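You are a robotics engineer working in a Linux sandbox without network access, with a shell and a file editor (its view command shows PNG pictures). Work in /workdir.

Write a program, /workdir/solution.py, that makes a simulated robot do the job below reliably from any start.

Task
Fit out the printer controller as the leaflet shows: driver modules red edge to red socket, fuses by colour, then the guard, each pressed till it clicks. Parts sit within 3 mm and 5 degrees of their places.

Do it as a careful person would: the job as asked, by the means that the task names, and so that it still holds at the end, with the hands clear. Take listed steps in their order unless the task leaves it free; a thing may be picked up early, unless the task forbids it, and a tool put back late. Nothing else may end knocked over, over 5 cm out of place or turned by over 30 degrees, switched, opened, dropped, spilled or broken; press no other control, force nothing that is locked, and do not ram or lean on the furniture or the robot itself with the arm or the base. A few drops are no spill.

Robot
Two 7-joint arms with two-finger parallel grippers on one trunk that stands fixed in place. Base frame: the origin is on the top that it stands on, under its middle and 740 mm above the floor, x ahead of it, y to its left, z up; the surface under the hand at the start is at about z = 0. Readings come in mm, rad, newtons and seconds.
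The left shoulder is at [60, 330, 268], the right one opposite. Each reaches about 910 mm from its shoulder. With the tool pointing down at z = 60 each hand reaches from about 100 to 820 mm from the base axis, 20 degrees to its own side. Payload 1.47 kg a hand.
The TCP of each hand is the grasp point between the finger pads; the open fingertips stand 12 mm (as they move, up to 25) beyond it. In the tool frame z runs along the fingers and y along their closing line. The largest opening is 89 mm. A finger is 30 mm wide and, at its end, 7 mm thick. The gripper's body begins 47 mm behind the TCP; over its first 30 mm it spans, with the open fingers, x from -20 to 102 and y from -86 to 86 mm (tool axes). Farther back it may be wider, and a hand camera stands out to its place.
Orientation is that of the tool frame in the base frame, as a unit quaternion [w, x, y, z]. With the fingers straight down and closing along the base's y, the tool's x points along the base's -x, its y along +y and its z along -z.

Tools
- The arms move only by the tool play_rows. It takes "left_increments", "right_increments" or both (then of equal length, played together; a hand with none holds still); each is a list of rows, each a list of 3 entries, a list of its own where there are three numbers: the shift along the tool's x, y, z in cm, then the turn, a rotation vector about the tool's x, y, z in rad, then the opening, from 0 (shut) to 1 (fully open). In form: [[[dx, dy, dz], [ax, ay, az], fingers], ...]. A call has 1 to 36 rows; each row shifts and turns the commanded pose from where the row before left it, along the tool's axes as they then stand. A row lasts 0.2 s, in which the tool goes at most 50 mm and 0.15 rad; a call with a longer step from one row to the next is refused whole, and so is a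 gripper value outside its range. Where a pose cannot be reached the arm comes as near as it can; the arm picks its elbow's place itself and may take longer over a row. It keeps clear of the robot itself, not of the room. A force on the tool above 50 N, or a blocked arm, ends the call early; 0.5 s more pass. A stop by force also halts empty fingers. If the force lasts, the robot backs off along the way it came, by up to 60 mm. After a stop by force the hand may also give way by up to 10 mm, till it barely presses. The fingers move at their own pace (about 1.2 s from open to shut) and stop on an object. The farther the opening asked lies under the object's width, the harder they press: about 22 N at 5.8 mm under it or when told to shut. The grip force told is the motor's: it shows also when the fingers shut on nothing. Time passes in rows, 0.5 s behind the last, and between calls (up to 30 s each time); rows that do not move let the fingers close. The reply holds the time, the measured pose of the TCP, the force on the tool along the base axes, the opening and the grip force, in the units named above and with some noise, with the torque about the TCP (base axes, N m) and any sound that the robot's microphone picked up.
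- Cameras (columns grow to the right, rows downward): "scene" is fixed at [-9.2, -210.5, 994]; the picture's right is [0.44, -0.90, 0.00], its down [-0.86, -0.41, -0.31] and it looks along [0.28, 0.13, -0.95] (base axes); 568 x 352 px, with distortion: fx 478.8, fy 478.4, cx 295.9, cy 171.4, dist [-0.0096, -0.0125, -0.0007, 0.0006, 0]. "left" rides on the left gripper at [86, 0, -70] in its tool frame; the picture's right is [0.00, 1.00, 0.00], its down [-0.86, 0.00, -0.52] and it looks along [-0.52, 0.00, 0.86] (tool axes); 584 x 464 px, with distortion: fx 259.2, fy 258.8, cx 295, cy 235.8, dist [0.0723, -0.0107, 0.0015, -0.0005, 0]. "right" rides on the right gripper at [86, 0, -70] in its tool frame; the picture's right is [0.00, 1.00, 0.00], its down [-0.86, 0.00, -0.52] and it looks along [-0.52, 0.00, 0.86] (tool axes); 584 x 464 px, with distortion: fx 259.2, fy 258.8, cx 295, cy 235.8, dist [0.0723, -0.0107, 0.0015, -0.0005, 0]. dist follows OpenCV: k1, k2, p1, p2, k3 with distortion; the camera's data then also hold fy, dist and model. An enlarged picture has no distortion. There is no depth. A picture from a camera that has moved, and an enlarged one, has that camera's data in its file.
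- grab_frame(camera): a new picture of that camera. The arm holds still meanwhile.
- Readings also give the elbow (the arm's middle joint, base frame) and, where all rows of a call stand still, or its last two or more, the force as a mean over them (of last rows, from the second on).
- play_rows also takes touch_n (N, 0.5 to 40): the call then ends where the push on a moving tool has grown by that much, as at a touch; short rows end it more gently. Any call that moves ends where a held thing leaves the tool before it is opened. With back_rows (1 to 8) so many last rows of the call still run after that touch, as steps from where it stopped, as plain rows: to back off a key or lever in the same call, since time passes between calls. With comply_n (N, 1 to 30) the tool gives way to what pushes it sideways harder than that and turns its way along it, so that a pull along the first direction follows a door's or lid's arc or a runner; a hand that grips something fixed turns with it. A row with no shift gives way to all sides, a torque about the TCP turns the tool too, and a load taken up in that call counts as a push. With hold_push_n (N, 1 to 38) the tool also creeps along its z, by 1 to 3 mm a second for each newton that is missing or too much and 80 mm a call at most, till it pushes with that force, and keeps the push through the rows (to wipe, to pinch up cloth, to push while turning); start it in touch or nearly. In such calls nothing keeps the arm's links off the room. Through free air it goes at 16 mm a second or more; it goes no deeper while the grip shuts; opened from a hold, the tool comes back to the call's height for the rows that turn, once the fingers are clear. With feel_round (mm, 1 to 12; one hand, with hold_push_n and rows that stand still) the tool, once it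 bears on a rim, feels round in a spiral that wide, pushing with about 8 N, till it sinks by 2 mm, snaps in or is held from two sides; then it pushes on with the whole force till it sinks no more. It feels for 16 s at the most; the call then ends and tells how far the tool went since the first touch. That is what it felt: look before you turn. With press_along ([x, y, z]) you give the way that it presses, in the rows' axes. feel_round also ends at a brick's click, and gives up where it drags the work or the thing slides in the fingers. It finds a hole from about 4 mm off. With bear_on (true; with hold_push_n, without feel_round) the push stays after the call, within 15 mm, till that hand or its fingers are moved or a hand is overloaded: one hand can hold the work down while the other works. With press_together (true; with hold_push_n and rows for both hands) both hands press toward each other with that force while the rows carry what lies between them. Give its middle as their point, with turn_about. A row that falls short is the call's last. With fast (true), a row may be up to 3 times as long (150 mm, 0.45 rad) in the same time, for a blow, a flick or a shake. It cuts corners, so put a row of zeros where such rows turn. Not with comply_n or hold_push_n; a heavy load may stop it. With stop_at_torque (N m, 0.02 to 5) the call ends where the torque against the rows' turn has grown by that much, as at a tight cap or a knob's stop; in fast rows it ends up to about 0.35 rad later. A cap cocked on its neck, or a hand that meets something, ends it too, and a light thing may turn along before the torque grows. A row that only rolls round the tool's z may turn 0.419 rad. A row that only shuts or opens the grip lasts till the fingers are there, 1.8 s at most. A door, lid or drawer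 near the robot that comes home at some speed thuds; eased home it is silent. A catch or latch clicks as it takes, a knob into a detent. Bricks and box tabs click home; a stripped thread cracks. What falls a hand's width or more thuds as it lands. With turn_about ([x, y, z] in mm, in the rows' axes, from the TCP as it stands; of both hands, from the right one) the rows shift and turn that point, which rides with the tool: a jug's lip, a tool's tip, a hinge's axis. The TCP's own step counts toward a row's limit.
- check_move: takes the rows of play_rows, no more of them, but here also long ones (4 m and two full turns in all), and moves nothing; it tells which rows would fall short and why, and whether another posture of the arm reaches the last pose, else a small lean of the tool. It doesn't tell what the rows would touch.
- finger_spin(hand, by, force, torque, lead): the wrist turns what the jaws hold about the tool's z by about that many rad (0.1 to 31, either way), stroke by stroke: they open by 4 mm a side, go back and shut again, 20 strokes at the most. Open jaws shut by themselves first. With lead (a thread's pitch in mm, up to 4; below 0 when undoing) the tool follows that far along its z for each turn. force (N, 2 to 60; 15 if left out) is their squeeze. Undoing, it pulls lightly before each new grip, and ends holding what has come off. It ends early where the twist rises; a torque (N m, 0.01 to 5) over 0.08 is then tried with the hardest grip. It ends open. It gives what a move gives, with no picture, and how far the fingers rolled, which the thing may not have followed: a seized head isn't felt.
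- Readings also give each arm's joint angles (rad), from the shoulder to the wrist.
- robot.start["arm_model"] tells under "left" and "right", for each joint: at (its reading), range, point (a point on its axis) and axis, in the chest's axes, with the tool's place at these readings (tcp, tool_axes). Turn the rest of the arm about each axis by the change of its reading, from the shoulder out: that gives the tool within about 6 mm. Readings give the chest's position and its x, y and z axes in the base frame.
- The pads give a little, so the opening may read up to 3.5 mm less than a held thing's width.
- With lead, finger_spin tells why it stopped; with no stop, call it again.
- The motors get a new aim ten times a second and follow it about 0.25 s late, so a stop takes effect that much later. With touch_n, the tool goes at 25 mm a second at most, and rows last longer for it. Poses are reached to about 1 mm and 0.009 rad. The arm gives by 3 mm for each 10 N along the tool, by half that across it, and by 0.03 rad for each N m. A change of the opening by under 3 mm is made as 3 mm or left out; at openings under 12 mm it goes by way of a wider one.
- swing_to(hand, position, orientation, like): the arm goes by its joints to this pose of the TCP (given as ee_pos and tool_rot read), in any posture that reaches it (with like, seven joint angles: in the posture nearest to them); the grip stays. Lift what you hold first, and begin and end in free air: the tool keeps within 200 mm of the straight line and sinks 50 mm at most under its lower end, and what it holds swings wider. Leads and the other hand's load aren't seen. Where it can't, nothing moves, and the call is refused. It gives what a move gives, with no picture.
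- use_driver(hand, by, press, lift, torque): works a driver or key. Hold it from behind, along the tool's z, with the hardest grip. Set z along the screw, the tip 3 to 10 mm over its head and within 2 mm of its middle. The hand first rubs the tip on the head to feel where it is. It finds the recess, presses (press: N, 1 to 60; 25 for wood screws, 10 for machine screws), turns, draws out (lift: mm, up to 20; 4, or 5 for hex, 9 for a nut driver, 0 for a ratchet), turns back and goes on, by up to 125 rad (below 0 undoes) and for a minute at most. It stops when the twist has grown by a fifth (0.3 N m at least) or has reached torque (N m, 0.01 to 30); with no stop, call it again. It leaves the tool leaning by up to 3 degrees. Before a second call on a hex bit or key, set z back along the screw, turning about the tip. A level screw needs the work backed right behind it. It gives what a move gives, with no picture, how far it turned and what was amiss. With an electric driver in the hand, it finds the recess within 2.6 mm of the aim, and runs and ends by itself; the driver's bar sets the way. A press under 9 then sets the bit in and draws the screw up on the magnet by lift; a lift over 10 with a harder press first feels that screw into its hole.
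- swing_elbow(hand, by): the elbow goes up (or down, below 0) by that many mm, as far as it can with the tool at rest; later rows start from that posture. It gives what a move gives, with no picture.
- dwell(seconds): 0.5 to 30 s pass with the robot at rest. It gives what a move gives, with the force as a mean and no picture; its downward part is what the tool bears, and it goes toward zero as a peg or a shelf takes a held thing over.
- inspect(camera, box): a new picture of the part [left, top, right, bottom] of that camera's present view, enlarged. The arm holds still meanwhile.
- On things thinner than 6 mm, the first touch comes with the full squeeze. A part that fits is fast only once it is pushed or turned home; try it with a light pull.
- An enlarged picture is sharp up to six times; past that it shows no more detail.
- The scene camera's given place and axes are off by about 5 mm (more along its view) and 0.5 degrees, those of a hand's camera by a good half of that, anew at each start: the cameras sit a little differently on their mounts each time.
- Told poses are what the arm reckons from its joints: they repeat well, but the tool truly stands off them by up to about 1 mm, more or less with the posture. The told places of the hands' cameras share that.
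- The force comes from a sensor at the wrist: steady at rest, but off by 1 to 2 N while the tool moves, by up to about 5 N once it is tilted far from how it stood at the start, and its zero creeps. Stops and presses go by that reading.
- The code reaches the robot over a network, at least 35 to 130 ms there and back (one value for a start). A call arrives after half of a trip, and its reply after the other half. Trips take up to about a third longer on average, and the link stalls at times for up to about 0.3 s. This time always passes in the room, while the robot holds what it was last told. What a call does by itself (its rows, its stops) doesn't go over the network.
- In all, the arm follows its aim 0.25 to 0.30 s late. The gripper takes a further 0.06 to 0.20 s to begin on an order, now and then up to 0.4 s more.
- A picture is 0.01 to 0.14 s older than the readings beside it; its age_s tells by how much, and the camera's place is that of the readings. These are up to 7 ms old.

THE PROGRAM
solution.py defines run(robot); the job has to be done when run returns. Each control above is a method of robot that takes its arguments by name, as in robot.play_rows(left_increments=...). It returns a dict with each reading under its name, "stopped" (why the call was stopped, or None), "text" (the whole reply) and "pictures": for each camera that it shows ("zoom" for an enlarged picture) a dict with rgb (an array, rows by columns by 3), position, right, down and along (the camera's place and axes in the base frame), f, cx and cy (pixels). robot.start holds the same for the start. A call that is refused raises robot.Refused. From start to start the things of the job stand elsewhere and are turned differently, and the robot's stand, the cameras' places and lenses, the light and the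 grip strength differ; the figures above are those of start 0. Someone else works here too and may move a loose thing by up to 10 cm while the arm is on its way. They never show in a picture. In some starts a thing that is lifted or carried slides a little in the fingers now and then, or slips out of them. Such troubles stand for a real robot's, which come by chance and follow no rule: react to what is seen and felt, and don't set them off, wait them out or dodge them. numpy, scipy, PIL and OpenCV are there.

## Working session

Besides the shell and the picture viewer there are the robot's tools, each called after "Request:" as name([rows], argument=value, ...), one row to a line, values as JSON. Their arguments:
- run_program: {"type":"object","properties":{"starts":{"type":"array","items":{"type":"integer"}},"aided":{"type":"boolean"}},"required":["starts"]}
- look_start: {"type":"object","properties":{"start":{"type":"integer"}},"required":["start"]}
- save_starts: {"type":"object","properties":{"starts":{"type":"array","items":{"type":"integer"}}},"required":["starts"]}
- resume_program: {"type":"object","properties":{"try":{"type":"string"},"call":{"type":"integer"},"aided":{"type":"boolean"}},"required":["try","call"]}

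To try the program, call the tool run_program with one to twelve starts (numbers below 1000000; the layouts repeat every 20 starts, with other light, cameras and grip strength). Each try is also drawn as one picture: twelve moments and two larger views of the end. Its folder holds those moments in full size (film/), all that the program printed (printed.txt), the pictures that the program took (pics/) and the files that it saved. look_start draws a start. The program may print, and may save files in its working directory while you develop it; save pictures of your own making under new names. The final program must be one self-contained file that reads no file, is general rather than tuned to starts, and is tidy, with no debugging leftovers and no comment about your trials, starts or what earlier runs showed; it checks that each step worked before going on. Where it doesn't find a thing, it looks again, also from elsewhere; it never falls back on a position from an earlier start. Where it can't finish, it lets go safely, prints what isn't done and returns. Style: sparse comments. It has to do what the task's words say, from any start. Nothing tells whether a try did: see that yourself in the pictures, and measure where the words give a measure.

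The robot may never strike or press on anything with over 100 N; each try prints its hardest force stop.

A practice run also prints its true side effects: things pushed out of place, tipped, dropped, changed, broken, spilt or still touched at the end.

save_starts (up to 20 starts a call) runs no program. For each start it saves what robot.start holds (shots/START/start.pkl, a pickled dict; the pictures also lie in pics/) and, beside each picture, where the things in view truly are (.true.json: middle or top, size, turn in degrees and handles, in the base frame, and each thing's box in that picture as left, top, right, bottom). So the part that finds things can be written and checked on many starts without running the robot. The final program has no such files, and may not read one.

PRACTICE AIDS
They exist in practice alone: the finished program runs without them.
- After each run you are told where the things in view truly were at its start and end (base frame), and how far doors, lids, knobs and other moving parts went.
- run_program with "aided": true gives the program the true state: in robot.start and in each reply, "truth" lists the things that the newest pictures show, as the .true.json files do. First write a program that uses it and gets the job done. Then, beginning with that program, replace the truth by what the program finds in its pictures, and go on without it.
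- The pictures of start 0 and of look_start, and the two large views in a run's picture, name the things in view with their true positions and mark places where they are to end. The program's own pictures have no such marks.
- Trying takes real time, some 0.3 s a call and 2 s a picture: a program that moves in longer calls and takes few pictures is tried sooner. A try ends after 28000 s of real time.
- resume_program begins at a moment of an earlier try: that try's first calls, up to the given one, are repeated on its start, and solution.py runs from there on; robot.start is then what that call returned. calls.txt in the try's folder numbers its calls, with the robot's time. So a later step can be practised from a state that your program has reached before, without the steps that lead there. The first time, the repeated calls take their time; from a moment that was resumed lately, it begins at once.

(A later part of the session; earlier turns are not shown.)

View /workdir/v/scenes0.png

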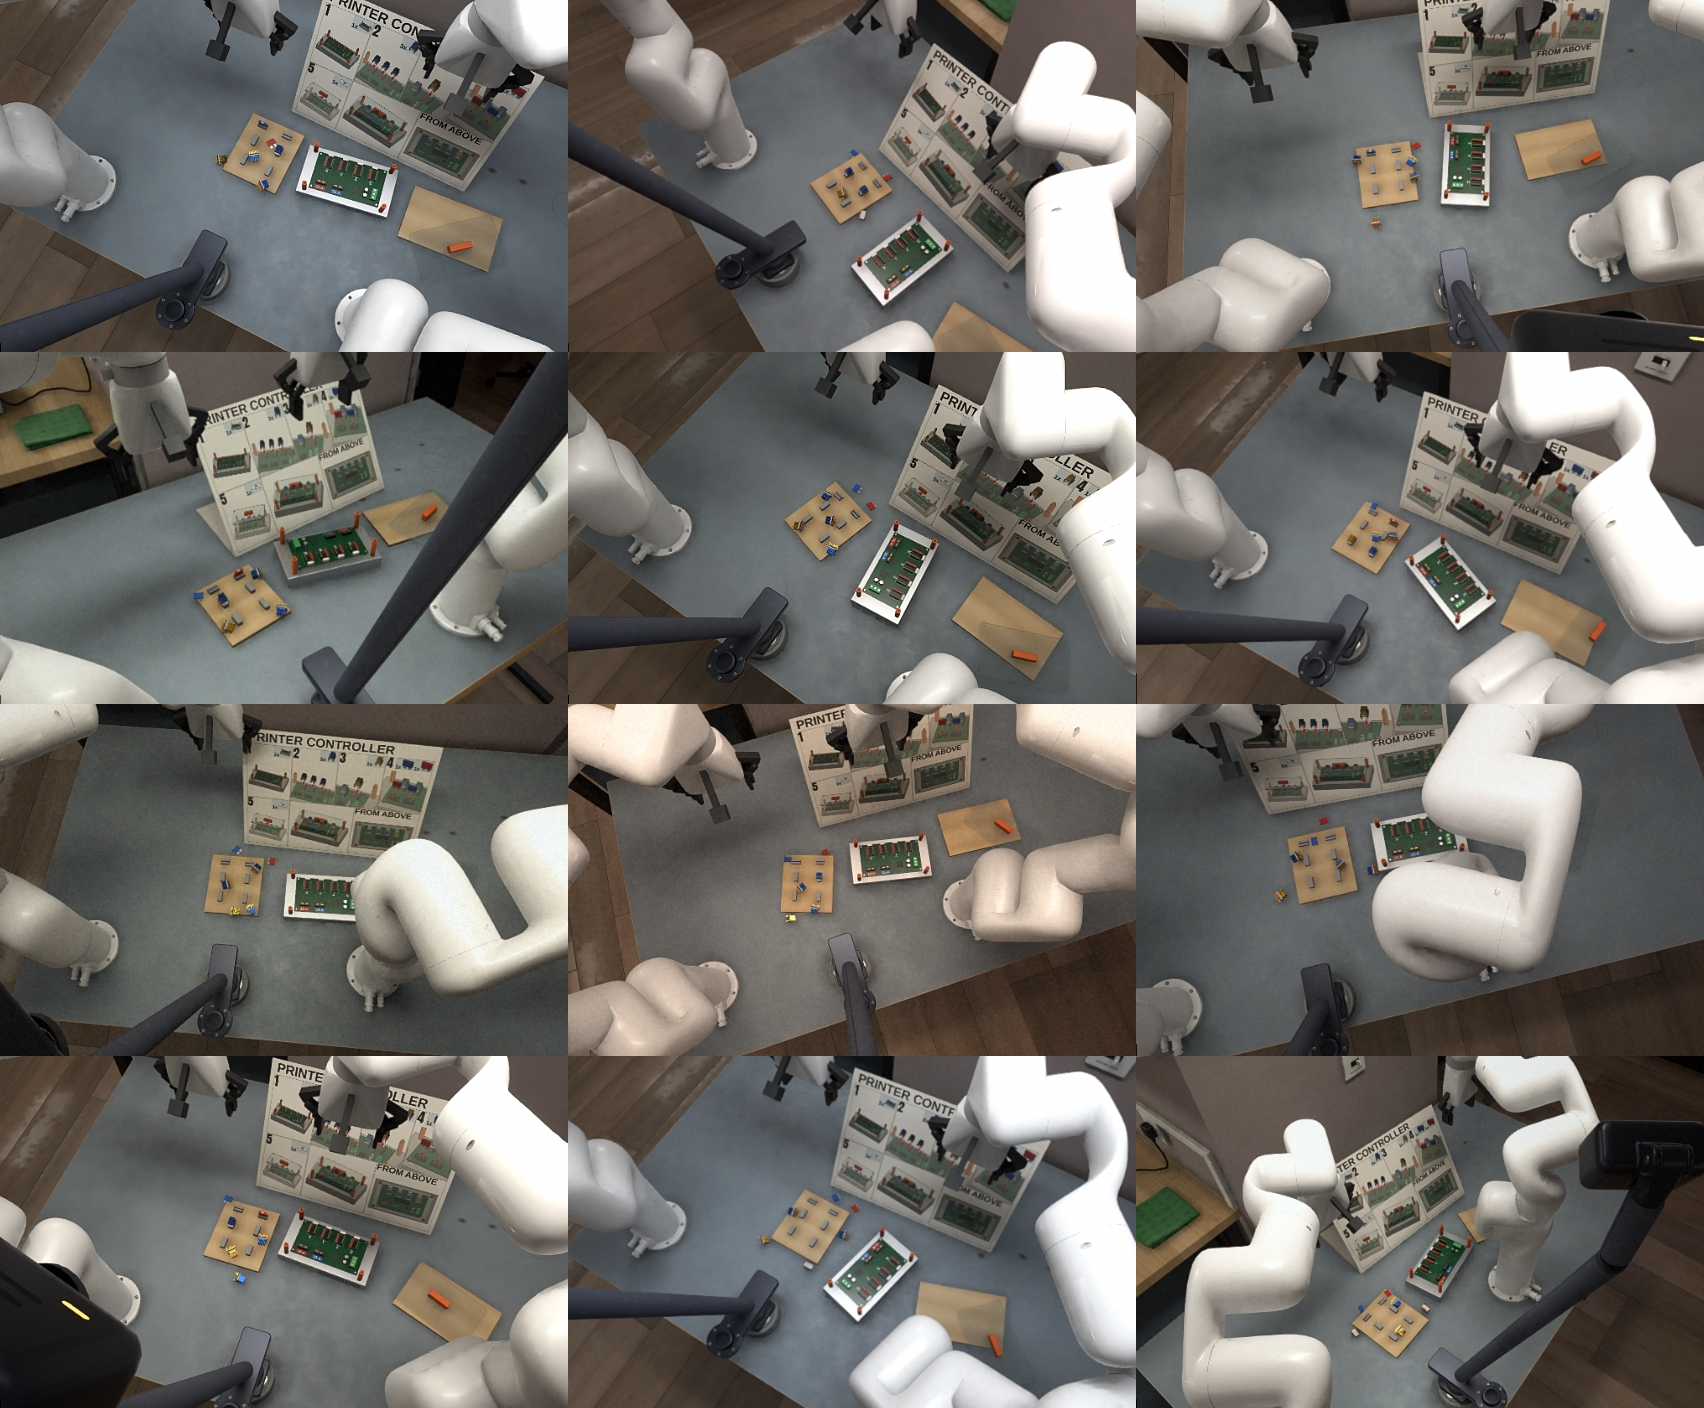

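View /workdir/v/scenes1.png

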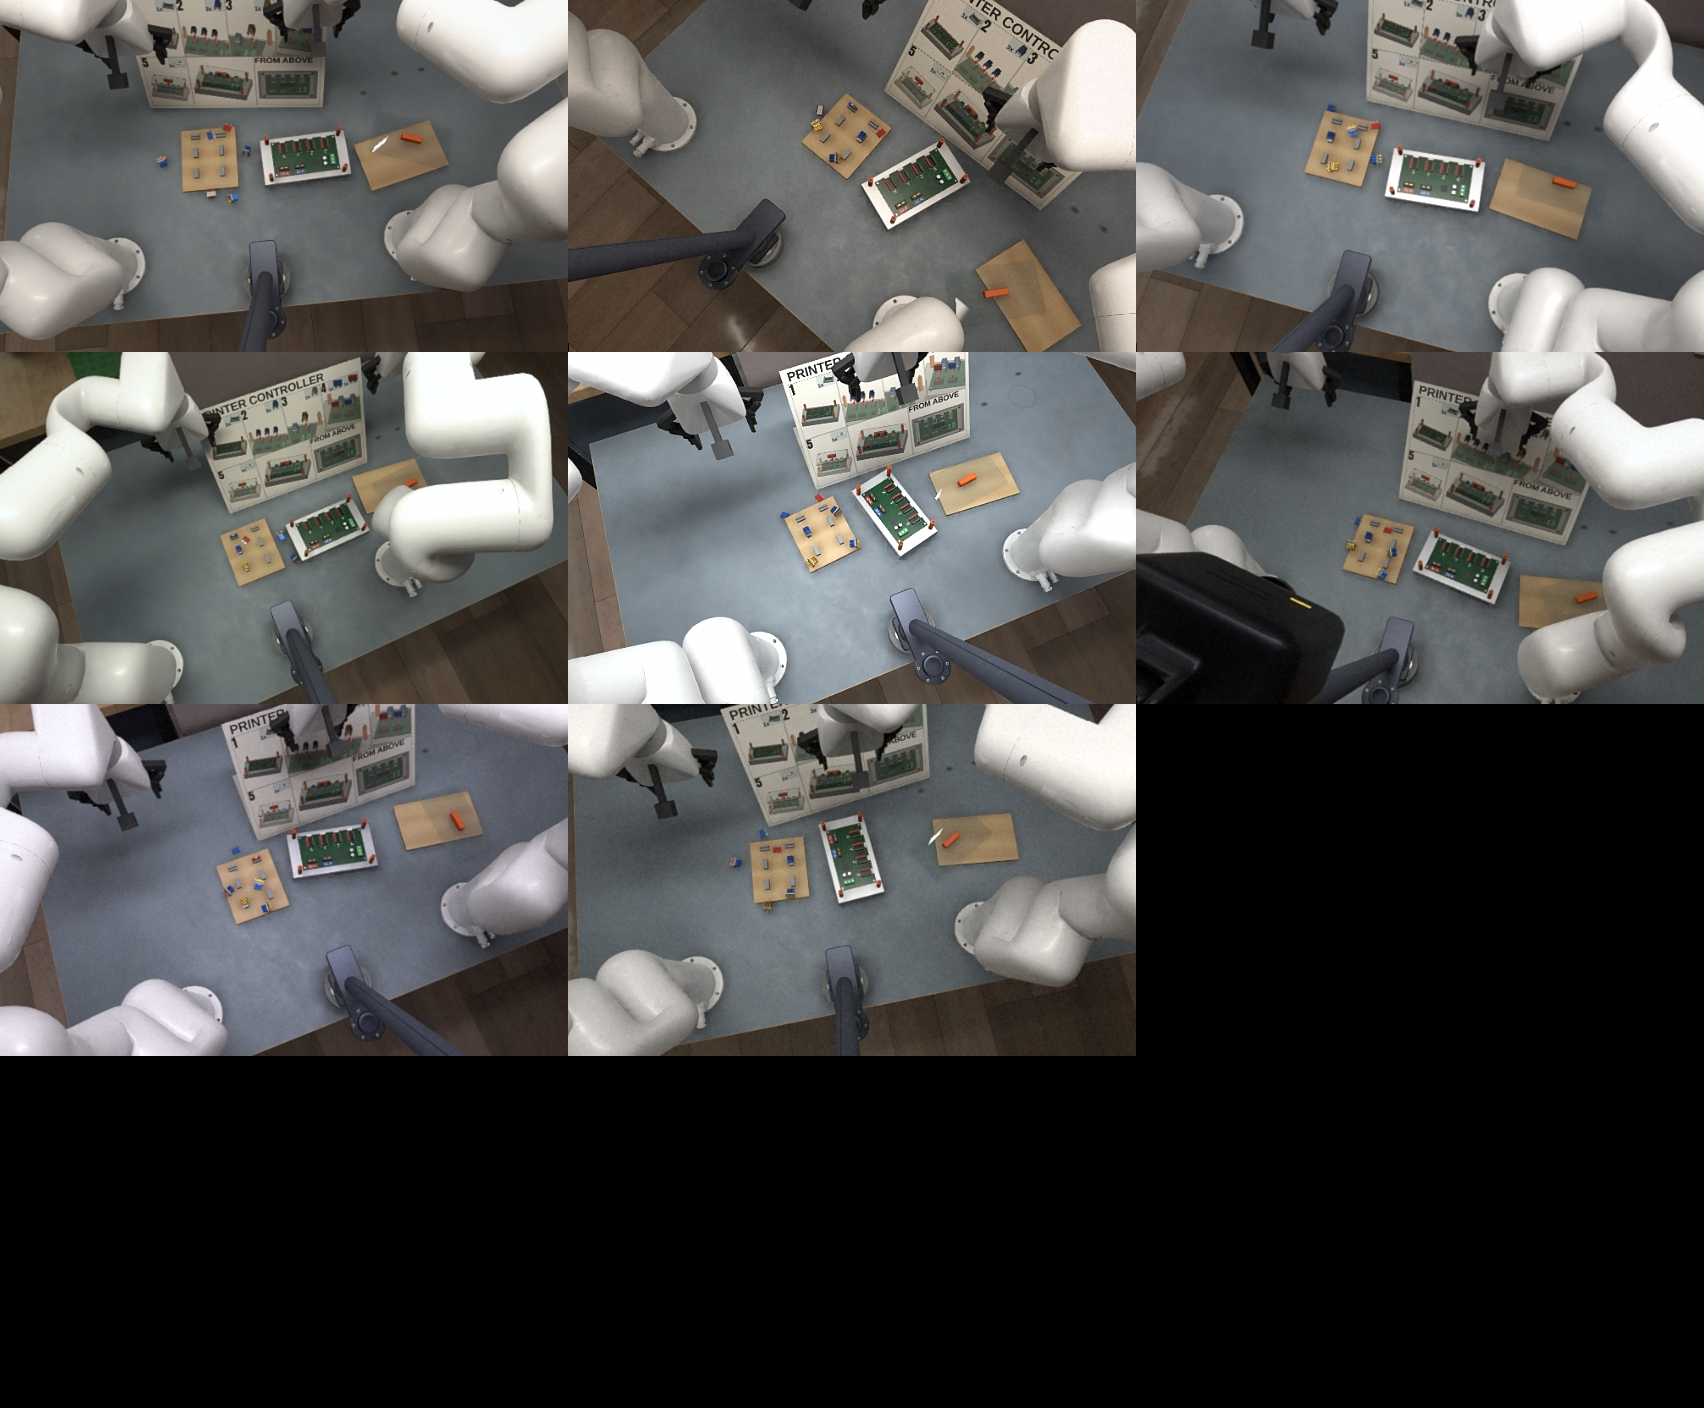

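```bash
cd /workdir; mkdir -p dev; cat > dev/base.py <<'EOF'
import numpy as np, cv2, pickle, time
from scipy.spatial.transform import Rotation as Rot

def q2R(q): return Rot.from_quat([q[1],q[2],q[3],q[0]]).as_matrix()
def R2q(R):
    q=Rot.from_matrix(R).as_quat(); return [float(q[3]),float(q[0]),float(q[1]),float(q[2])]
def Rz(a): return Rot.from_rotvec([0,0,a]).as_matrix()
def Ry(a): return Rot.from_rotvec([0,a,0]).as_matrix()
def Rx(a): return Rot.from_rotvec([a,0,0]).as_matrix()
DOWN=np.diag([-1.,1,-1])
CAM=np.array([86.,0,-70]); CAX=np.array([-0.518,0,0.8555])
D=np.radians
class Bot:
    def __init__(s,robot):
        s.r=robot; s.last=robot.start; s.open={'left':1.0,'right':1.0}; s.n=0
    def pose(s,h): return np.array(s.last[h+'_ee_pos'],float), q2R(s.last[h+'_tool_rot'])
    def rows(s,h,p,R,step=45.,ang=0.14,op=None):
        p0,R0=s.pose(h)
        rv=Rot.from_matrix(R0.T@R).as_rotvec()
        n=int(max(1,np.ceil(np.linalg.norm(p-p0)/step),np.ceil(np.linalg.norm(rv)/ang)))
        if op is not None: s.open[h]=op
        out=[]
        for i in range(n):
            Ri=R0@Rot.from_rotvec(rv*i/n).as_matrix()
            out.append([(Ri.T@(p-p0)/n/10).tolist(),(rv/n).tolist(),s.open[h]])
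        return out
    def play(s,h,rows,**k):
        for i in range(0,len(rows),36):
            s.last=s.r.play_rows(**{h+'_increments':rows[i:i+36]},**k)
            if s.last['stopped']: print('STOPPED',s.last['stopped']); break
        return s.last
    def move(s,h,p,R,step=45.,ang=0.14,op=None,**k):
        p=np.array(p,float)
        s.play(h,s.rows(h,p,R,step,ang,op),**k)
        p1,R1=s.pose(h)
        print('move',h,p.round(1),'err',(p1-p).round(1),np.round(Rot.from_matrix(R1@R.T).as_rotvec(),3),'t',s.last['time'],'q',s.last[h+'_joint angles'])
        return s.last
    def save(s,name,rep):
        pickle.dump(rep,open(f'{s.n:03d}_{name}.pkl','wb')); s.n+=1
    def grab(s,cam,name=''):
        s.last=s.r.grab_frame(camera=cam); s.save(name or cam,s.last); return s.last['pictures'][cam]
    def zoom(s,cam,box,name=''):
        s.last=s.r.inspect(camera=cam,box=[int(b) for b in box]); s.save(name or 'zoom',s.last); return s.last['pictures']['zoom']
    def look(s,h,target,dist,R):
        return s.move(h,np.array(target,float)-R@(CAM+CAX*dist),R)
def proj(pic,P):
    P=np.atleast_2d(P)-pic['position']
    x=P@pic['right']/(P@pic['along']); y=P@pic['down']/(P@pic['along'])
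    if pic.get('dist') is not None:
        k1,k2,p1,p2,k3=pic['dist']; r2=x*x+y*y; g=1+k1*r2+k2*r2*r2+k3*r2**3
        x,y=x*g+2*p1*x*y+p2*(r2+2*x*x), y*g+p1*(r2+2*y*y)+2*p2*x*y
    return np.stack([x*pic['f']+pic['cx'],y*pic.get('fy',pic['f'])+pic['cy']],1)
EOF
cat dev/base.py > solution.py; cat >> solution.py <<'EOF'
def run(robot):
    b=Bot(robot)
    T=robot.start['truth']
    print(T)
    def find(n): return [t for t in (T['things'] if isinstance(T,dict) else T) if t['name']==n]
    c=np.array(find('printer controller')[0]['centre'])
    p=b.grab('right')
    print(b.last['text'])
    for box in ([150,110,370,280],[350,110,570,280],[150,200,370,370],[350,200,570,370]):
        z=b.zoom('right',box,'leaf')
    print({k:(v.shape if k=='rgb' else v) for k,v in z.items()}); print(b.last['text'])
    b.move('right',[330,-450,330],DOWN)
    print(b.last['text'], b.last.keys(), b.last['pictures'].keys())
    b.move('left',[330,0,300],DOWN)
    Rv=DOWN@Ry(D(31.2))
    print(Rv@CAX)
    b.look('left',[c[0],c[1],45],200,DOWN)
    p=b.grab('left')
    def zz(P,w,name):
        u=proj(b.pic,P)[0]; b.zoom('left',[u[0]-w,u[1]-w*.8,u[0]+w,u[1]+w*.8],name)
    b.pic=p
    zz([c[0],c[1],45],150,'ctl')
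    for dy in (-55,0,55):
        for dx in (-25,25):
            zz([c[0]+dx,c[1]+dy,45],50,'ctl')
    for t in T['things'] if isinstance(T,dict) else T:
        if 'module' in t['name'] and 'driver' in t['name'] or 'fuse' in t['name']:
            b.look('left',t['centre'],190,DOWN)
            b.pic=b.grab('left')
            zz(t['centre'],30,'part')
    b.move('left',[330,100,300],DOWN)
    g=np.array(find('board guard')[0]['centre'])
    b.look('right',g,240,DOWN)
    p=b.grab('right')
    b.zoom('right',[150,110,440,350],'guard')
EOF
```

```text
(no output)
```

Request:
run_program(starts=[0], aided=true)

```text
start 0: the program crashed; ended at 0 s after 5 calls; force stops 0; side effects: none; picture: runs/002_start0/film.png
truly, at the start (base frame, mm): printer controller middle [304.0, -179.0, 40.0], turned -81.0 degrees; blue driver module middle [270.0, 28.0, 16.0], turned -145.0 degrees; blue driver module middle [219.0, -19.0, 16.0], turned -37.0 degrees; blue driver module middle [305.0, -15.0, 22.0], turned -90.0 degrees; gold driver module middle [233.0, 91.0, 11.0], turned 90.0 degrees; red blade fuse middle [315.0, 7.0, 11.0], turned 146.0 degrees; blue blade fuse middle [345.0, 45.0, 20.0], turned -90.0 degrees; board guard middle [275.0, -443.0, 20.0], turned -51.0 degrees; controller leaflet middle [499.0, -207.0, 133.0], turned -92.0 degrees; module board middle [290.0, 15.0, 10.0], turned -90.0 degrees; guard board middle [310.0, -415.0, 5.0], turned -87.0 degrees
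truly, at the end (base frame, mm): printer controller middle [304.0, -179.0, 40.0], turned -81.0 degrees; blue driver module middle [270.0, 28.0, 16.0], turned -145.0 degrees; blue driver module middle [219.0, -19.0, 16.0], turned -37.0 degrees; blue driver module middle [305.0, -15.0, 22.0], turned -90.0 degrees; gold driver module middle [233.0, 91.0, 11.0], turned 90.0 degrees; red blade fuse middle [315.0, 7.0, 11.0], turned 146.0 degrees; blue blade fuse middle [345.0, 45.0, 20.0], turned -90.0 degrees; board guard middle [275.0, -443.0, 20.0], turned -51.0 degrees; controller leaflet middle [499.0, -207.0, 133.0], turned -92.0 degrees; module board middle [290.0, 15.0, 10.0], turned -90.0 degrees; guard board middle [310.0, -415.0, 5.0], turned -87.0 degrees
r module', 'centre': [270.0, 28.0, 16.0], 'size': [15.0, 20.0, 23.0], 'yaw': -145.0, 'tilt': 97, 'foot_top_z': [7.0, 25.0]}, {'name': 'blue driver module', 'centre': [219.0, -19.0, 16.0], 'size': [15.0, 20.0, 23.0], 'yaw': -37.0, 'tilt': 97, 'foot_top_z': [7.0, 25.0]}, {'name': 'blue driver module', 'centre': [305.0, -15.0, 22.0], 'size': [15.0, 20.0, 23.0], 'yaw': -90.0, 'tilt': 0, 'foot_top_z': [11.0, 34.0]}, {'name': 'gold driver module', 'centre': [233.0, 91.0, 11.0], 'size': [15.0, 20.0, 23.0], 'yaw': 90.0, 'tilt': 74, 'foot_top_z': [-1.0, 24.0]}, {'name': 'red blade fuse', 'centre': [315.0, 7.0, 11.0], 'size': [19.0, 5.0, 19.0], 'yaw': 146.0, 'tilt': 86, 'foot_top_z': [8.0, 15.0]}, {'name': 'blue blade fuse', 'centre': [345.0, 45.0, 20.0], 'size': [19.0, 5.0, 19.0], 'yaw': -90.0, 'tilt': 0, 'foot_top_z': [11.0, 30.0]}, {'name': 'board guard', 'centre': [275.0, -443.0, 20.0], 'size': [182.0, 104.0, 22.0], 'yaw': -51.0, 'tilt': 0, 'foot_top_z': [9.0, 31.0]}, {'name': 'controller leaflet', 'centre': [499.0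, -207.0, 133.0], 'size': [420.0, 193.0, 265.0], 'yaw': -92.0, 'tilt': 0, 'foot_top_z': [0.0, 265.0]}, {'name': 'module board', 'centre': [290.0, 15.0, 10.0], 'size': [130.0, 150.0, 19.0], 'yaw': -90.0, 'tilt': 0, 'foot_top_z': [0.0, 19.0]}, {'name': 'guard board', 'centre': [310.0, -415.0, 5.0], 'size': [196.0, 120.0, 9.0], 'yaw': -87.0, 'tilt': 0, 'foot_top_z': [0.0, 9.0]}]
taken
{'position': array([ 344.5, -279.7,  407.2]), 'right': array([-0.    ,  1.    ,  0.0015]), 'down': array([ 8.559e-01, -7.000e-04,  5.172e-01]), 'along': array([ 0.5172,  0.0013, -0.8559]), 'f': 716.7, 'cx': -141.0, 'cy': 98.7, 'age_s': 0.037, 'rgb': (462, 584, 3)}
2.77 times; it has an f, cx and cy of its own
Traceback (most recent call last):
  File "solution.py", line 64, in run
    b.move('right',[330,-450,330],DOWN)
    ~~~~~~^^^^^^^^^^^^^^^^^^^^^^^^^^^^^
  File "solution.py", line 34, in move
    s.play(h,s.rows(h,p,R,step,ang,op),**k)
             ~~~~~~^^^^^^^^^^^^^^^^^^^
  File "solution.py", line 18, in rows
    p0,R0=s.pose(h)
          ~~~~~~^^^
  File "solution.py", line 16, in pose
    def pose(s,h): return np.array(s.last[h+'_ee_pos'],float), q2R(s.last[h+'_tool_rot'])
                                   ~~~~~~^^^^^^^^^^^^^
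KeyError: 'right_ee_pos'
```

```bash
cd /workdir; python3 - <<'EOF'
for f in ('dev/base.py','solution.py'):
    s=open(f).read()
    s=s.replace("s.last=s.r.grab_frame(camera=cam); s.save(name or cam,s.last); return s.last['pictures'][cam]","r=s.r.grab_frame(camera=cam); s.save(name or cam,dict(s.last,**r)); return r['pictures'][cam]")
    s=s.replace("s.last=s.r.inspect(camera=cam,box=[int(b) for b in box]); s.save(name or 'zoom',s.last); return s.last['pictures']['zoom']","r=s.r.inspect(camera=cam,box=[int(b) for b in box]); s.save(name or 'zoom',dict(s.last,**r)); return r['pictures']['zoom']")
    s=s.replace("    print(T)\n","")
    open(f,'w').write(s)
EOF
ls -R runs/002_start0; cat runs/002_start0/calls.txt
```

```text
runs/002_start0:
000_right.pkl
001_leaf.pkl
002_leaf.pkl
003_leaf.pkl
004_leaf.pkl
calls.txt
film
film.png
pics
printed.txt
solution.py

runs/002_start0/film:
00_0s.png
01_0s.png
02_0s.png
03_0s.png
04_0s.png
05_0s.png
06_0s.png
07_0s.png
08_0s.png
09_0s.png
10_0s.png
11_0s.png

runs/002_start0/pics:
000_left.json
000_left.png
000_right.json
000_right.png
000_scene.json
000_scene.png
001_right.json
001_right.png
002_zoom.json
002_zoom.png
003_zoom.json
003_zoom.png
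004_zoom.json
004_zoom.png
005_zoom.json
005_zoom.png
1 0.1 s grab_frame
2 0.1 s inspect
3 0.2 s inspect
4 0.3 s inspect
5 0.3 s inspect
```

Request:
run_program(starts=[0], aided=true)

```text
start 0: the program ran to its end; ended at 21 s after 38 calls; force stops 0; side effects: none; picture: runs/003_start0/film.png
truly, at the start (base frame, mm): printer controller middle [304.0, -179.0, 40.0], turned -81.0 degrees; blue driver module middle [270.0, 28.0, 16.0], turned -145.0 degrees; blue driver module middle [219.0, -19.0, 16.0], turned -37.0 degrees; blue driver module middle [305.0, -15.0, 22.0], turned -90.0 degrees; gold driver module middle [233.0, 91.0, 11.0], turned 90.0 degrees; red blade fuse middle [315.0, 7.0, 11.0], turned 146.0 degrees; blue blade fuse middle [345.0, 45.0, 20.0], turned -90.0 degrees; board guard middle [275.0, -443.0, 20.0], turned -51.0 degrees; controller leaflet middle [499.0, -207.0, 133.0], turned -92.0 degrees; module board middle [290.0, 15.0, 10.0], turned -90.0 degrees; guard board middle [310.0, -415.0, 5.0], turned -87.0 degrees
truly, at the end (base frame, mm): printer controller middle [304.0, -179.0, 40.0], turned -81.0 degrees; blue driver module middle [270.0, 28.0, 16.0], turned -145.0 degrees; blue driver module middle [219.0, -19.0, 16.0], turned -37.0 degrees; blue driver module middle [305.0, -15.0, 22.0], turned -90.0 degrees; gold driver module middle [233.0, 91.0, 11.0], turned 90.0 degrees; red blade fuse middle [315.0, 7.0, 11.0], turned 146.0 degrees; blue blade fuse middle [345.0, 45.0, 20.0], turned -90.0 degrees; board guard middle [275.0, -443.0, 20.0], turned -51.0 degrees; guard board middle [310.0, -415.0, 5.0], turned -87.0 degrees; module board middle [290.0, 15.0, 10.0], turned -90.0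 degrees; controller leaflet middle [499.0, -207.0, 133.0], turned -92.0 degrees
0.0]
left_wrist_force: [-0.2, -0.2, -0.2]
left_wrist_torque: [0.02, -0.03, 0.0]
left_width: 88.7
left_grip_force: 0.0
left_joint angles: [0.696, -0.202, -0.016, 2.063, -0.003, 1.283, -2.461]
left_elbow: [55.1, 335.0, 565.9]
right_ee_pos: [329.6, -449.9, 330.2]
right_tool_rot: [0.0, 0.0, 1.0, 0.0]
right_wrist_force: [0.1, 0.2, -0.1]
right_wrist_torque: [-0.03, 0.01, 0.0]
right_width: 88.7
right_grip_force: 0.1
right_joint angles: [1.096, -1.223, -0.74, 2.218, -0.742, 1.925, -2.656]
right_elbow: [-29.0, -578.9, 404.1]
right joints allow a turn about the tool's z of: [6.283, -1.047]
chest position: [0.1, -0.1, 267.9]
chest axes: [[1.0, -0.0002, 0.0], [0.0002, 1.0, 0.0], [0.0, 0.0, 1.0]] dict_keys(['stopped', 'text', 'time', 'left_ee_pos', 'left_tool_rot', 'left_wrist_force', 'left_wrist_torque', 'left_width', 'left_grip_force', 'left_joint angles', 'left_elbow', 'right_ee_pos', 'right_tool_rot', 'right_wrist_force', 'right_wrist_torque', 'right_width', 'right_grip_force', 'right_joint angles', 'right_elbow', "right joints allow a turn about the tool's z of", 'chest position', 'chest axes', 'truth', 'pictures']) dict_keys([])
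move left [330.   0. 300.] err [ 0.1  0.  -0.3] [0.002 0.    0.   ] t 3.0 q [0.771, -0.178, 0.105, 2.025, 0.017, 1.295, -2.272]
[-9.34197556e-05  0.00000000e+00 -1.00010212e+00]
move left [ 286.4 -179.   146.1] err [-0.4 -0.9  0.4] [0.002 0.002 0.   ] t 4.8 q [0.934, 0.382, 0.25, 1.794, -0.112, 0.981, -1.913]
move left [257.6  28.  108.5] err [ 0.6  0.1 -0.5] [-0.004 -0.002  0.   ] t 7.7 q [0.778, -0.169, 0.215, 2.602, 0.056, 0.702, -2.194]
move left [206.6 -19.  108.5] err [0.  0.5 0.4] [-0.004 -0.002  0.   ] t 9.6 q [0.85, -0.117, 0.325, 2.545, 0.056, 0.705, -2.012]
move left [292.6 -15.  114.5] err [-1.  -0.7 -0.6] [0.006 0.002 0.   ] t 11.5 q [0.75, 0.0, 0.23, 2.398, -0.002, 0.747, -2.159]
move left [220.6  91.  103.5] err [ 0.8 -0.1 -0.3] [-0.004  0.004  0.   ] t 13.6 q [0.848, -0.422, 0.138, 2.841, 0.094, 0.719, -2.239]
move left [302.6   7.  103.5] err [-1.   1.1 -0. ] [ 0.002 -0.004 -0.002] t 15.7 q [0.789, -0.021, 0.138, 2.461, 0.0, 0.7, -2.215]
move left [332.6  45.  112.5] err [ 0.5 -1.  -0.4] [ 0.002 -0.004 -0.002] t 17.6 q [0.73, -0.063, 0.079, 2.478, 0.003, 0.724, -2.337]
move left [330. 100. 300.] err [0.5 0.4 0.7] [-0.002  0.002  0.   ] t 19.4 q [0.689, -0.422, 0.01, 2.241, 0.007, 1.321, -2.445]
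move right [ 236.7 -443.   155.3] err [ 0.1  0.6 -0. ] [0. 0. 0.] t 21.1 q [0.684, -1.724, -0.934, 2.852, -0.991, 1.892, -2.702]
```

```bash
cd /workdir; cat > dev/mont.py <<'EOF'
import sys,glob
from PIL import Image
def mont(files,out,cols=3,rot=True,scale=1):
    ims=[Image.open(f).convert('RGB') for f in files]
    if rot: ims=[i.rotate(180) for i in ims]
    if scale!=1: ims=[i.resize((int(i.width*scale),int(i.height*scale)),Image.LANCZOS) for i in ims]
    w=max(i.width for i in ims);h=max(i.height for i in ims)
    W=Image.new('RGB',(w*min(cols,len(ims)),h*((len(ims)+cols-1)//cols)))
    for j,i in enumerate(ims): W.paste(i,(w*(j%cols),h*(j//cols)))
    W.save(out)
if __name__=='__main__':
    mont(sys.argv[4:],sys.argv[1],int(sys.argv[2]),sys.argv[3]=='r')
EOF
ls runs/003_start0/pics/*.png | xargs -n1 basename | tr '\n' ' '; P=runs/003_start0/pics; python3 dev/mont.py v/a.png 2 r $P/005_zoom.png $P/004_zoom.png $P/003_zoom.png $P/002_zoom.png
```

```text
000_left.png 000_right.png 000_scene.png 001_right.png 002_zoom.png 003_zoom.png 004_zoom.png 005_zoom.png 009_left.png 010_zoom.png 011_zoom.png 013_zoom.png 014_zoom.png 015_zoom.png 016_zoom.png 017_zoom.png 019_left.png 020_zoom.png 022_left.png 023_zoom.png 026_left.png 027_zoom.png 029_left.png 030_zoom.png 032_left.png 033_zoom.png 036_left.png 037_zoom.png 040_right.png 041_zoom.png 
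```

View /workdir/v/a.png

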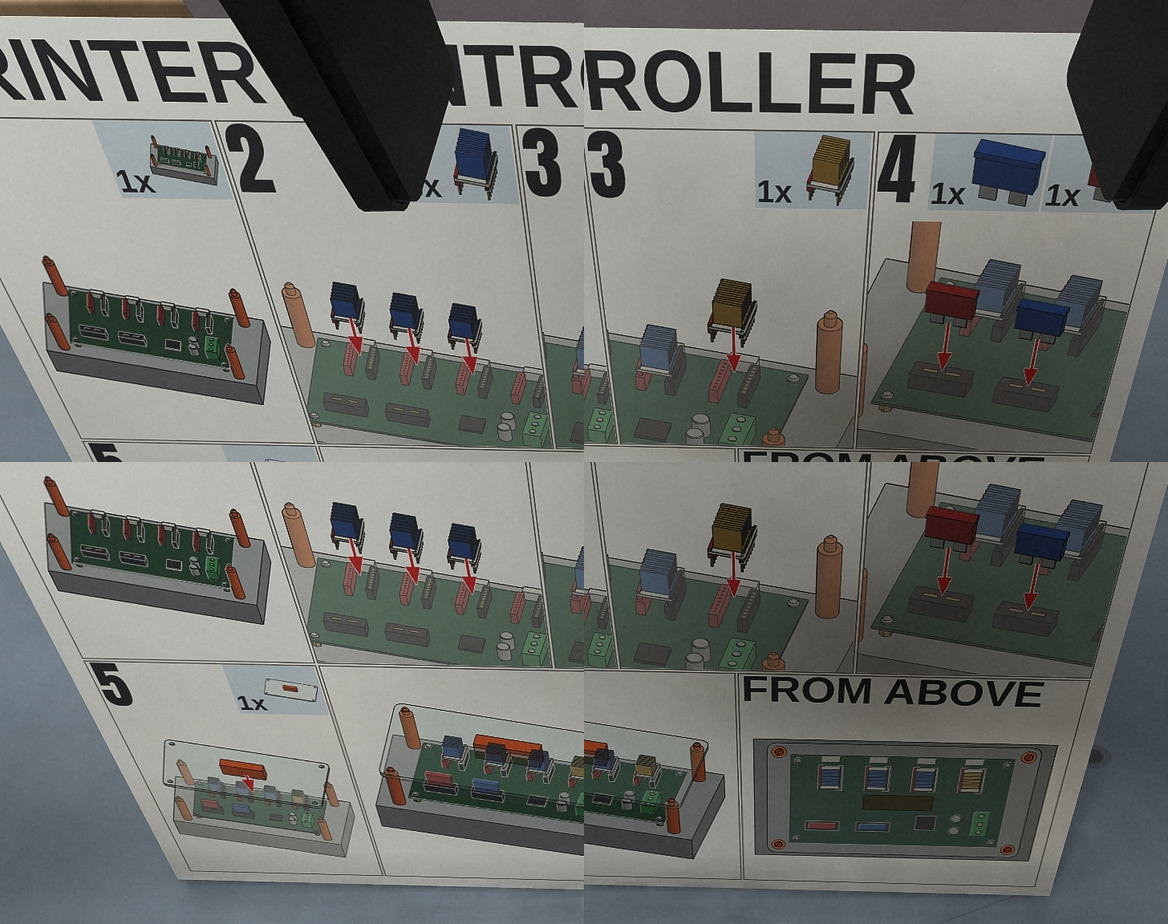

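```bash
cd /workdir; P=runs/003_start0/pics; python3 dev/mont.py v/a.png 3 r $P/017_zoom.png $P/015_zoom.png $P/013_zoom.png $P/016_zoom.png $P/014_zoom.png $P/011_zoom.png $P/009_left.png $P/010_zoom.png $P/041_zoom.png;  python3 dev/mont.py v/b.png 3 r $P/020_zoom.png $P/023_zoom.png $P/027_zoom.png $P/030_zoom.png $P/033_zoom.png $P/037_zoom.png $P/019_left.png $P/040_right.png
```

```text
(no output)
```

View /workdir/v/a.png

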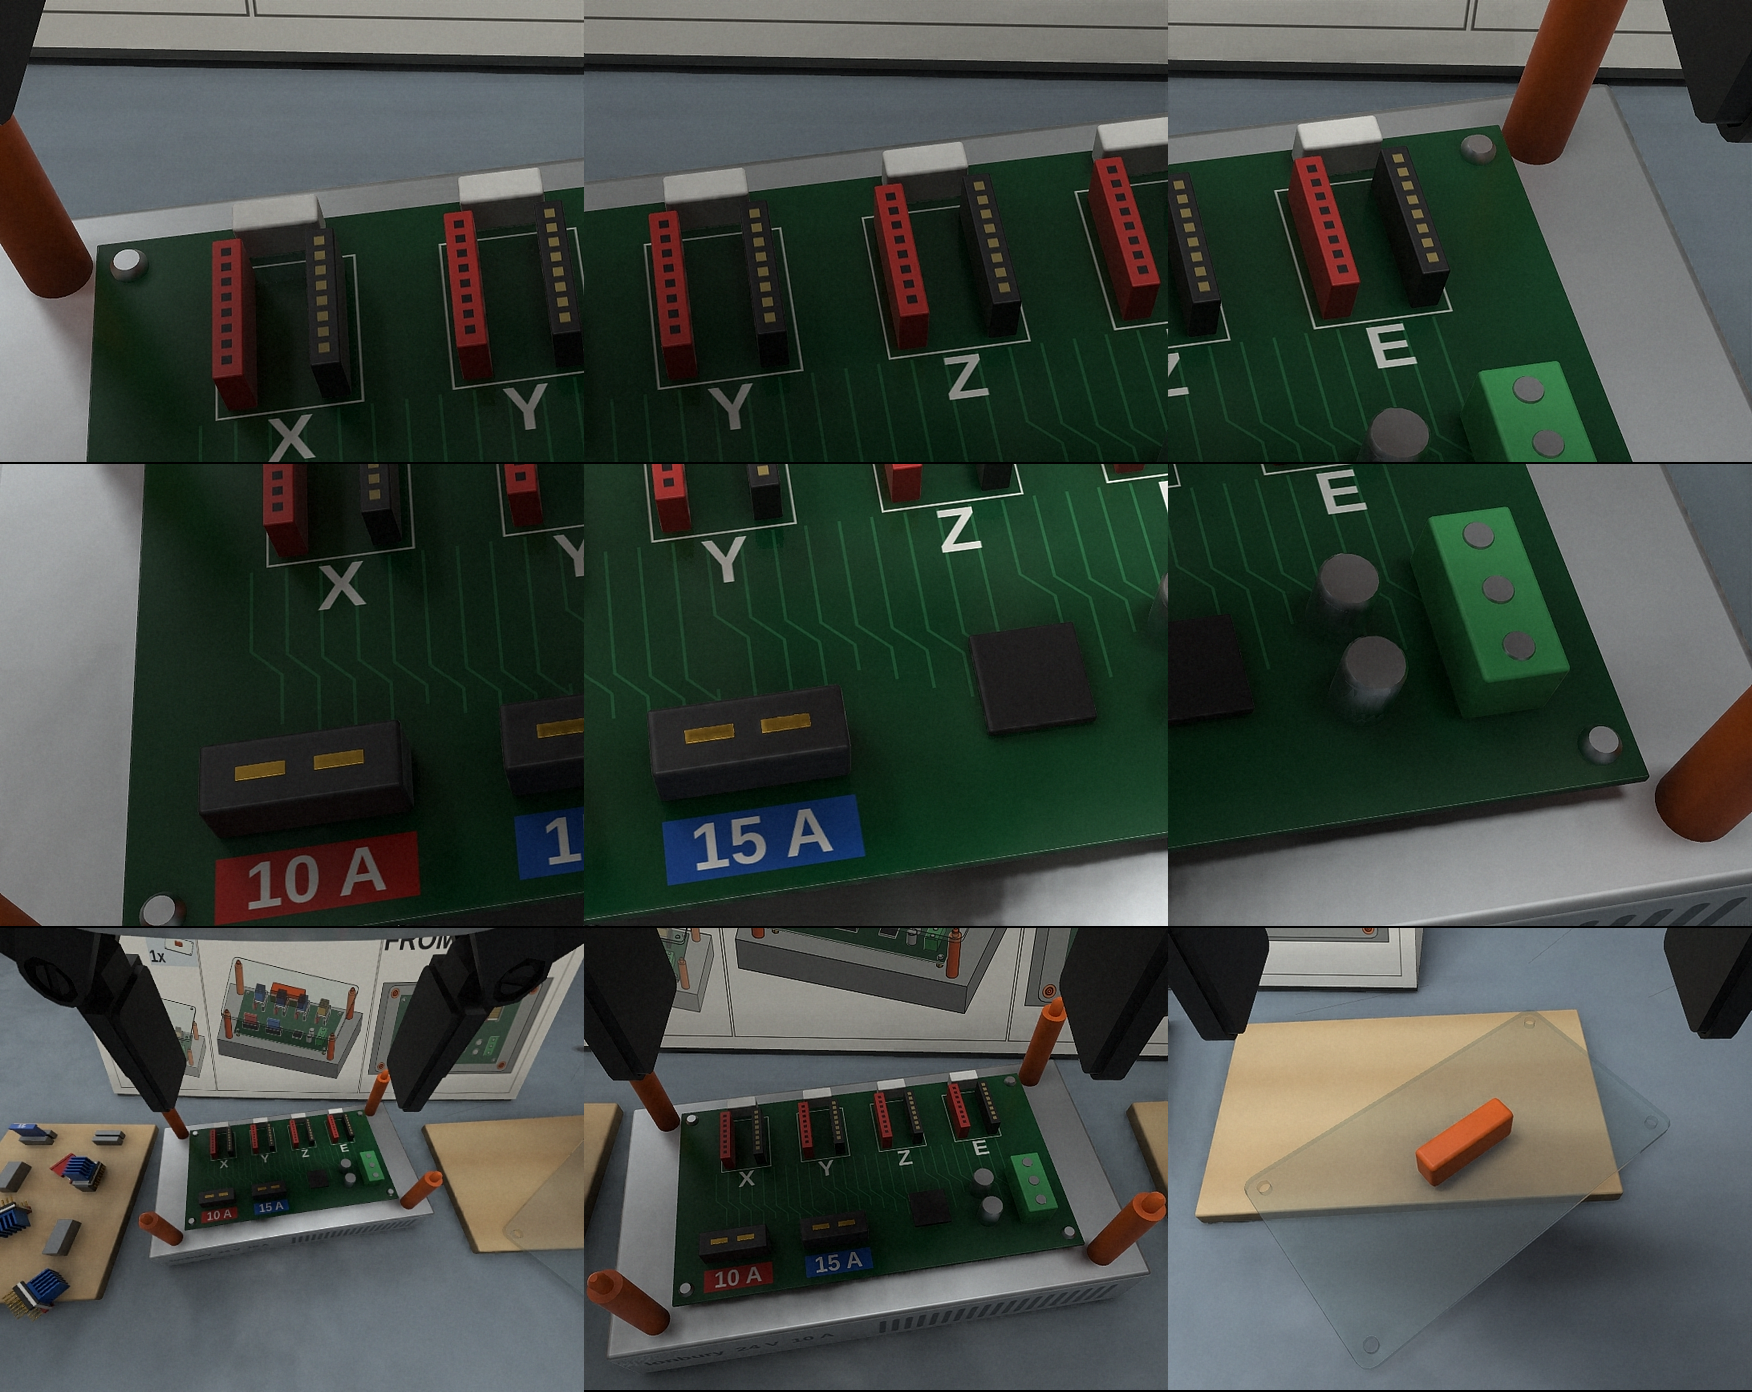

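View /workdir/v/b.png

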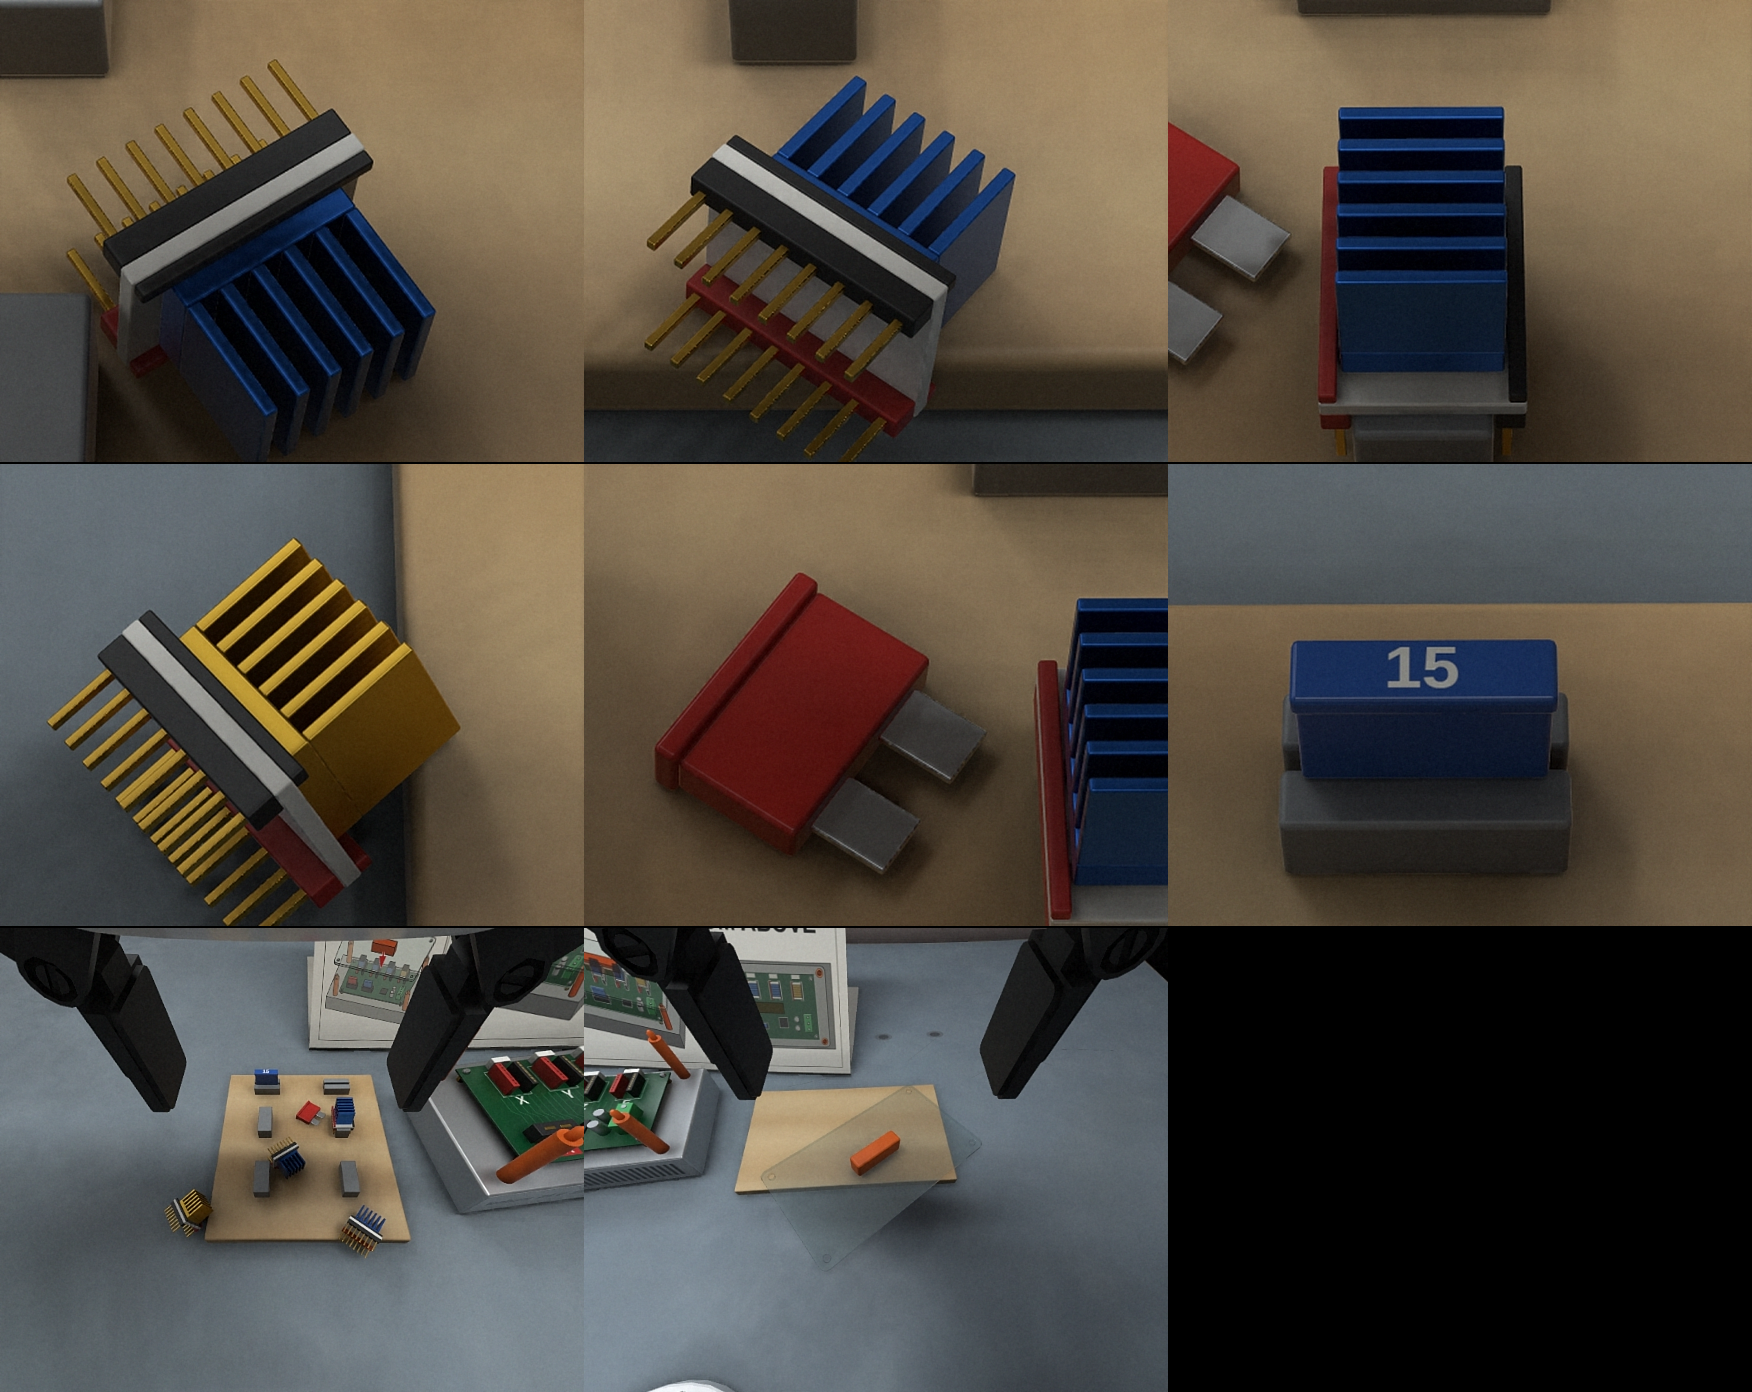

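```bash
cd /workdir; cat dev/base.py > solution.py; cat >> solution.py <<'EOF'
def run(robot):
    b=Bot(robot)
    T=robot.start['truth']
    def find(n): return [t for t in T if t['name']==n]
    def cam(h):
        p,R=b.pose(h); q=robot.start['pictures'][h]
        p0,R0=np.array(robot.start[h+'_ee_pos']),q2R(robot.start[h+'_tool_rot'])
        M=R@R0.T
        return dict(q,position=p+M@(q['position']-p0),right=M@q['right'],down=M@q['down'],along=M@q['along'])
    def zz(h,P,k,name):
        u=proj(cam(h),np.array(P,float))[0]; w=292/k; hh=232/k
        x=np.clip(u[0],w,584-w); y=np.clip(u[1],hh,464-hh)
        b.zoom(h,[x-w,y-hh,x+w,y+hh],name)
    C=find('printer controller')[0]; c=np.array(C['centre']); Rc=Rz(D(C['yaw']))
    b.move('right',[300,-480,330],DOWN)
    b.move('left',[300,0,300],DOWN)
    for yaw,tilt,d in ((0,0,200),(0,30,220),(60,0,200),(120,10,220),(-40,0,200)):
        R=Rz(D(yaw))@DOWN@Ry(D(tilt))
        b.look('left',[c[0]-10,c[1],45],d,R)
        zz('left',[c[0],c[1],45],1.9,'ctl')
        for x,y in ((-45,25),(45,25),(-45,-25),(45,-25)):
            zz('left',c+Rc@[x,y,5],4,'ctlz')
    b.move('left',[280,-100,220],DOWN)
    for t in T:
        if 'driver' in t['name'] or 'fuse' in t['name']:
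            for yaw,tilt in ((0,0),(90,-10),(170,0)):
                b.look('left',t['centre'],170,Rz(D(yaw))@DOWN@Ry(D(tilt)))
                zz('left',t['centre'],6,'part')
    for yaw,tilt in ((90,0),(0,30)):
        b.look('left',[290,15,10],220,Rz(D(yaw))@DOWN@Ry(D(tilt)))
        zz('left',[290,15,10],2,'board')
    b.move('left',[300,200,300],DOWN)
    G=find('board guard')[0]; g=np.array(G['centre']); Rg=Rz(D(G['yaw']))
    for yaw,tilt in ((0,30),(-70,0)):
        b.look('right',g,220,Rz(D(yaw))@DOWN@Ry(D(tilt)))
        zz('right',g,1.8,'guard')
        zz('right',g,6,'handle')
        for x,y in ((-83,44),(83,44),(-83,-44),(83,-44)):
            zz('right',g+Rg@[x,y,-8],6,'hole')
    b.move('right',[250,-300,300],DOWN)
    b.move('left',[220,120,200],Rz(D(90))@DOWN,op=0.2)
    R=Rz(D(90))@DOWN@Ry(D(-58.8))
    b.move('right',[250,-300,300],Rz(D(90))@DOWN)
    b.look('right',[220,120,240],330,R)
    b.grab('right','grip')
    zz('right',[220,120,215],5,'grip'); zz('right',[220,120,300],1.7,'grip')
    b.move('left',[220,120,200],DOWN)
    zz('right',[220,120,215],5,'grip'); zz('right',[220,120,300],1.7,'grip')
    b.grab('left','own')
EOF
```

```text
(no output)
```

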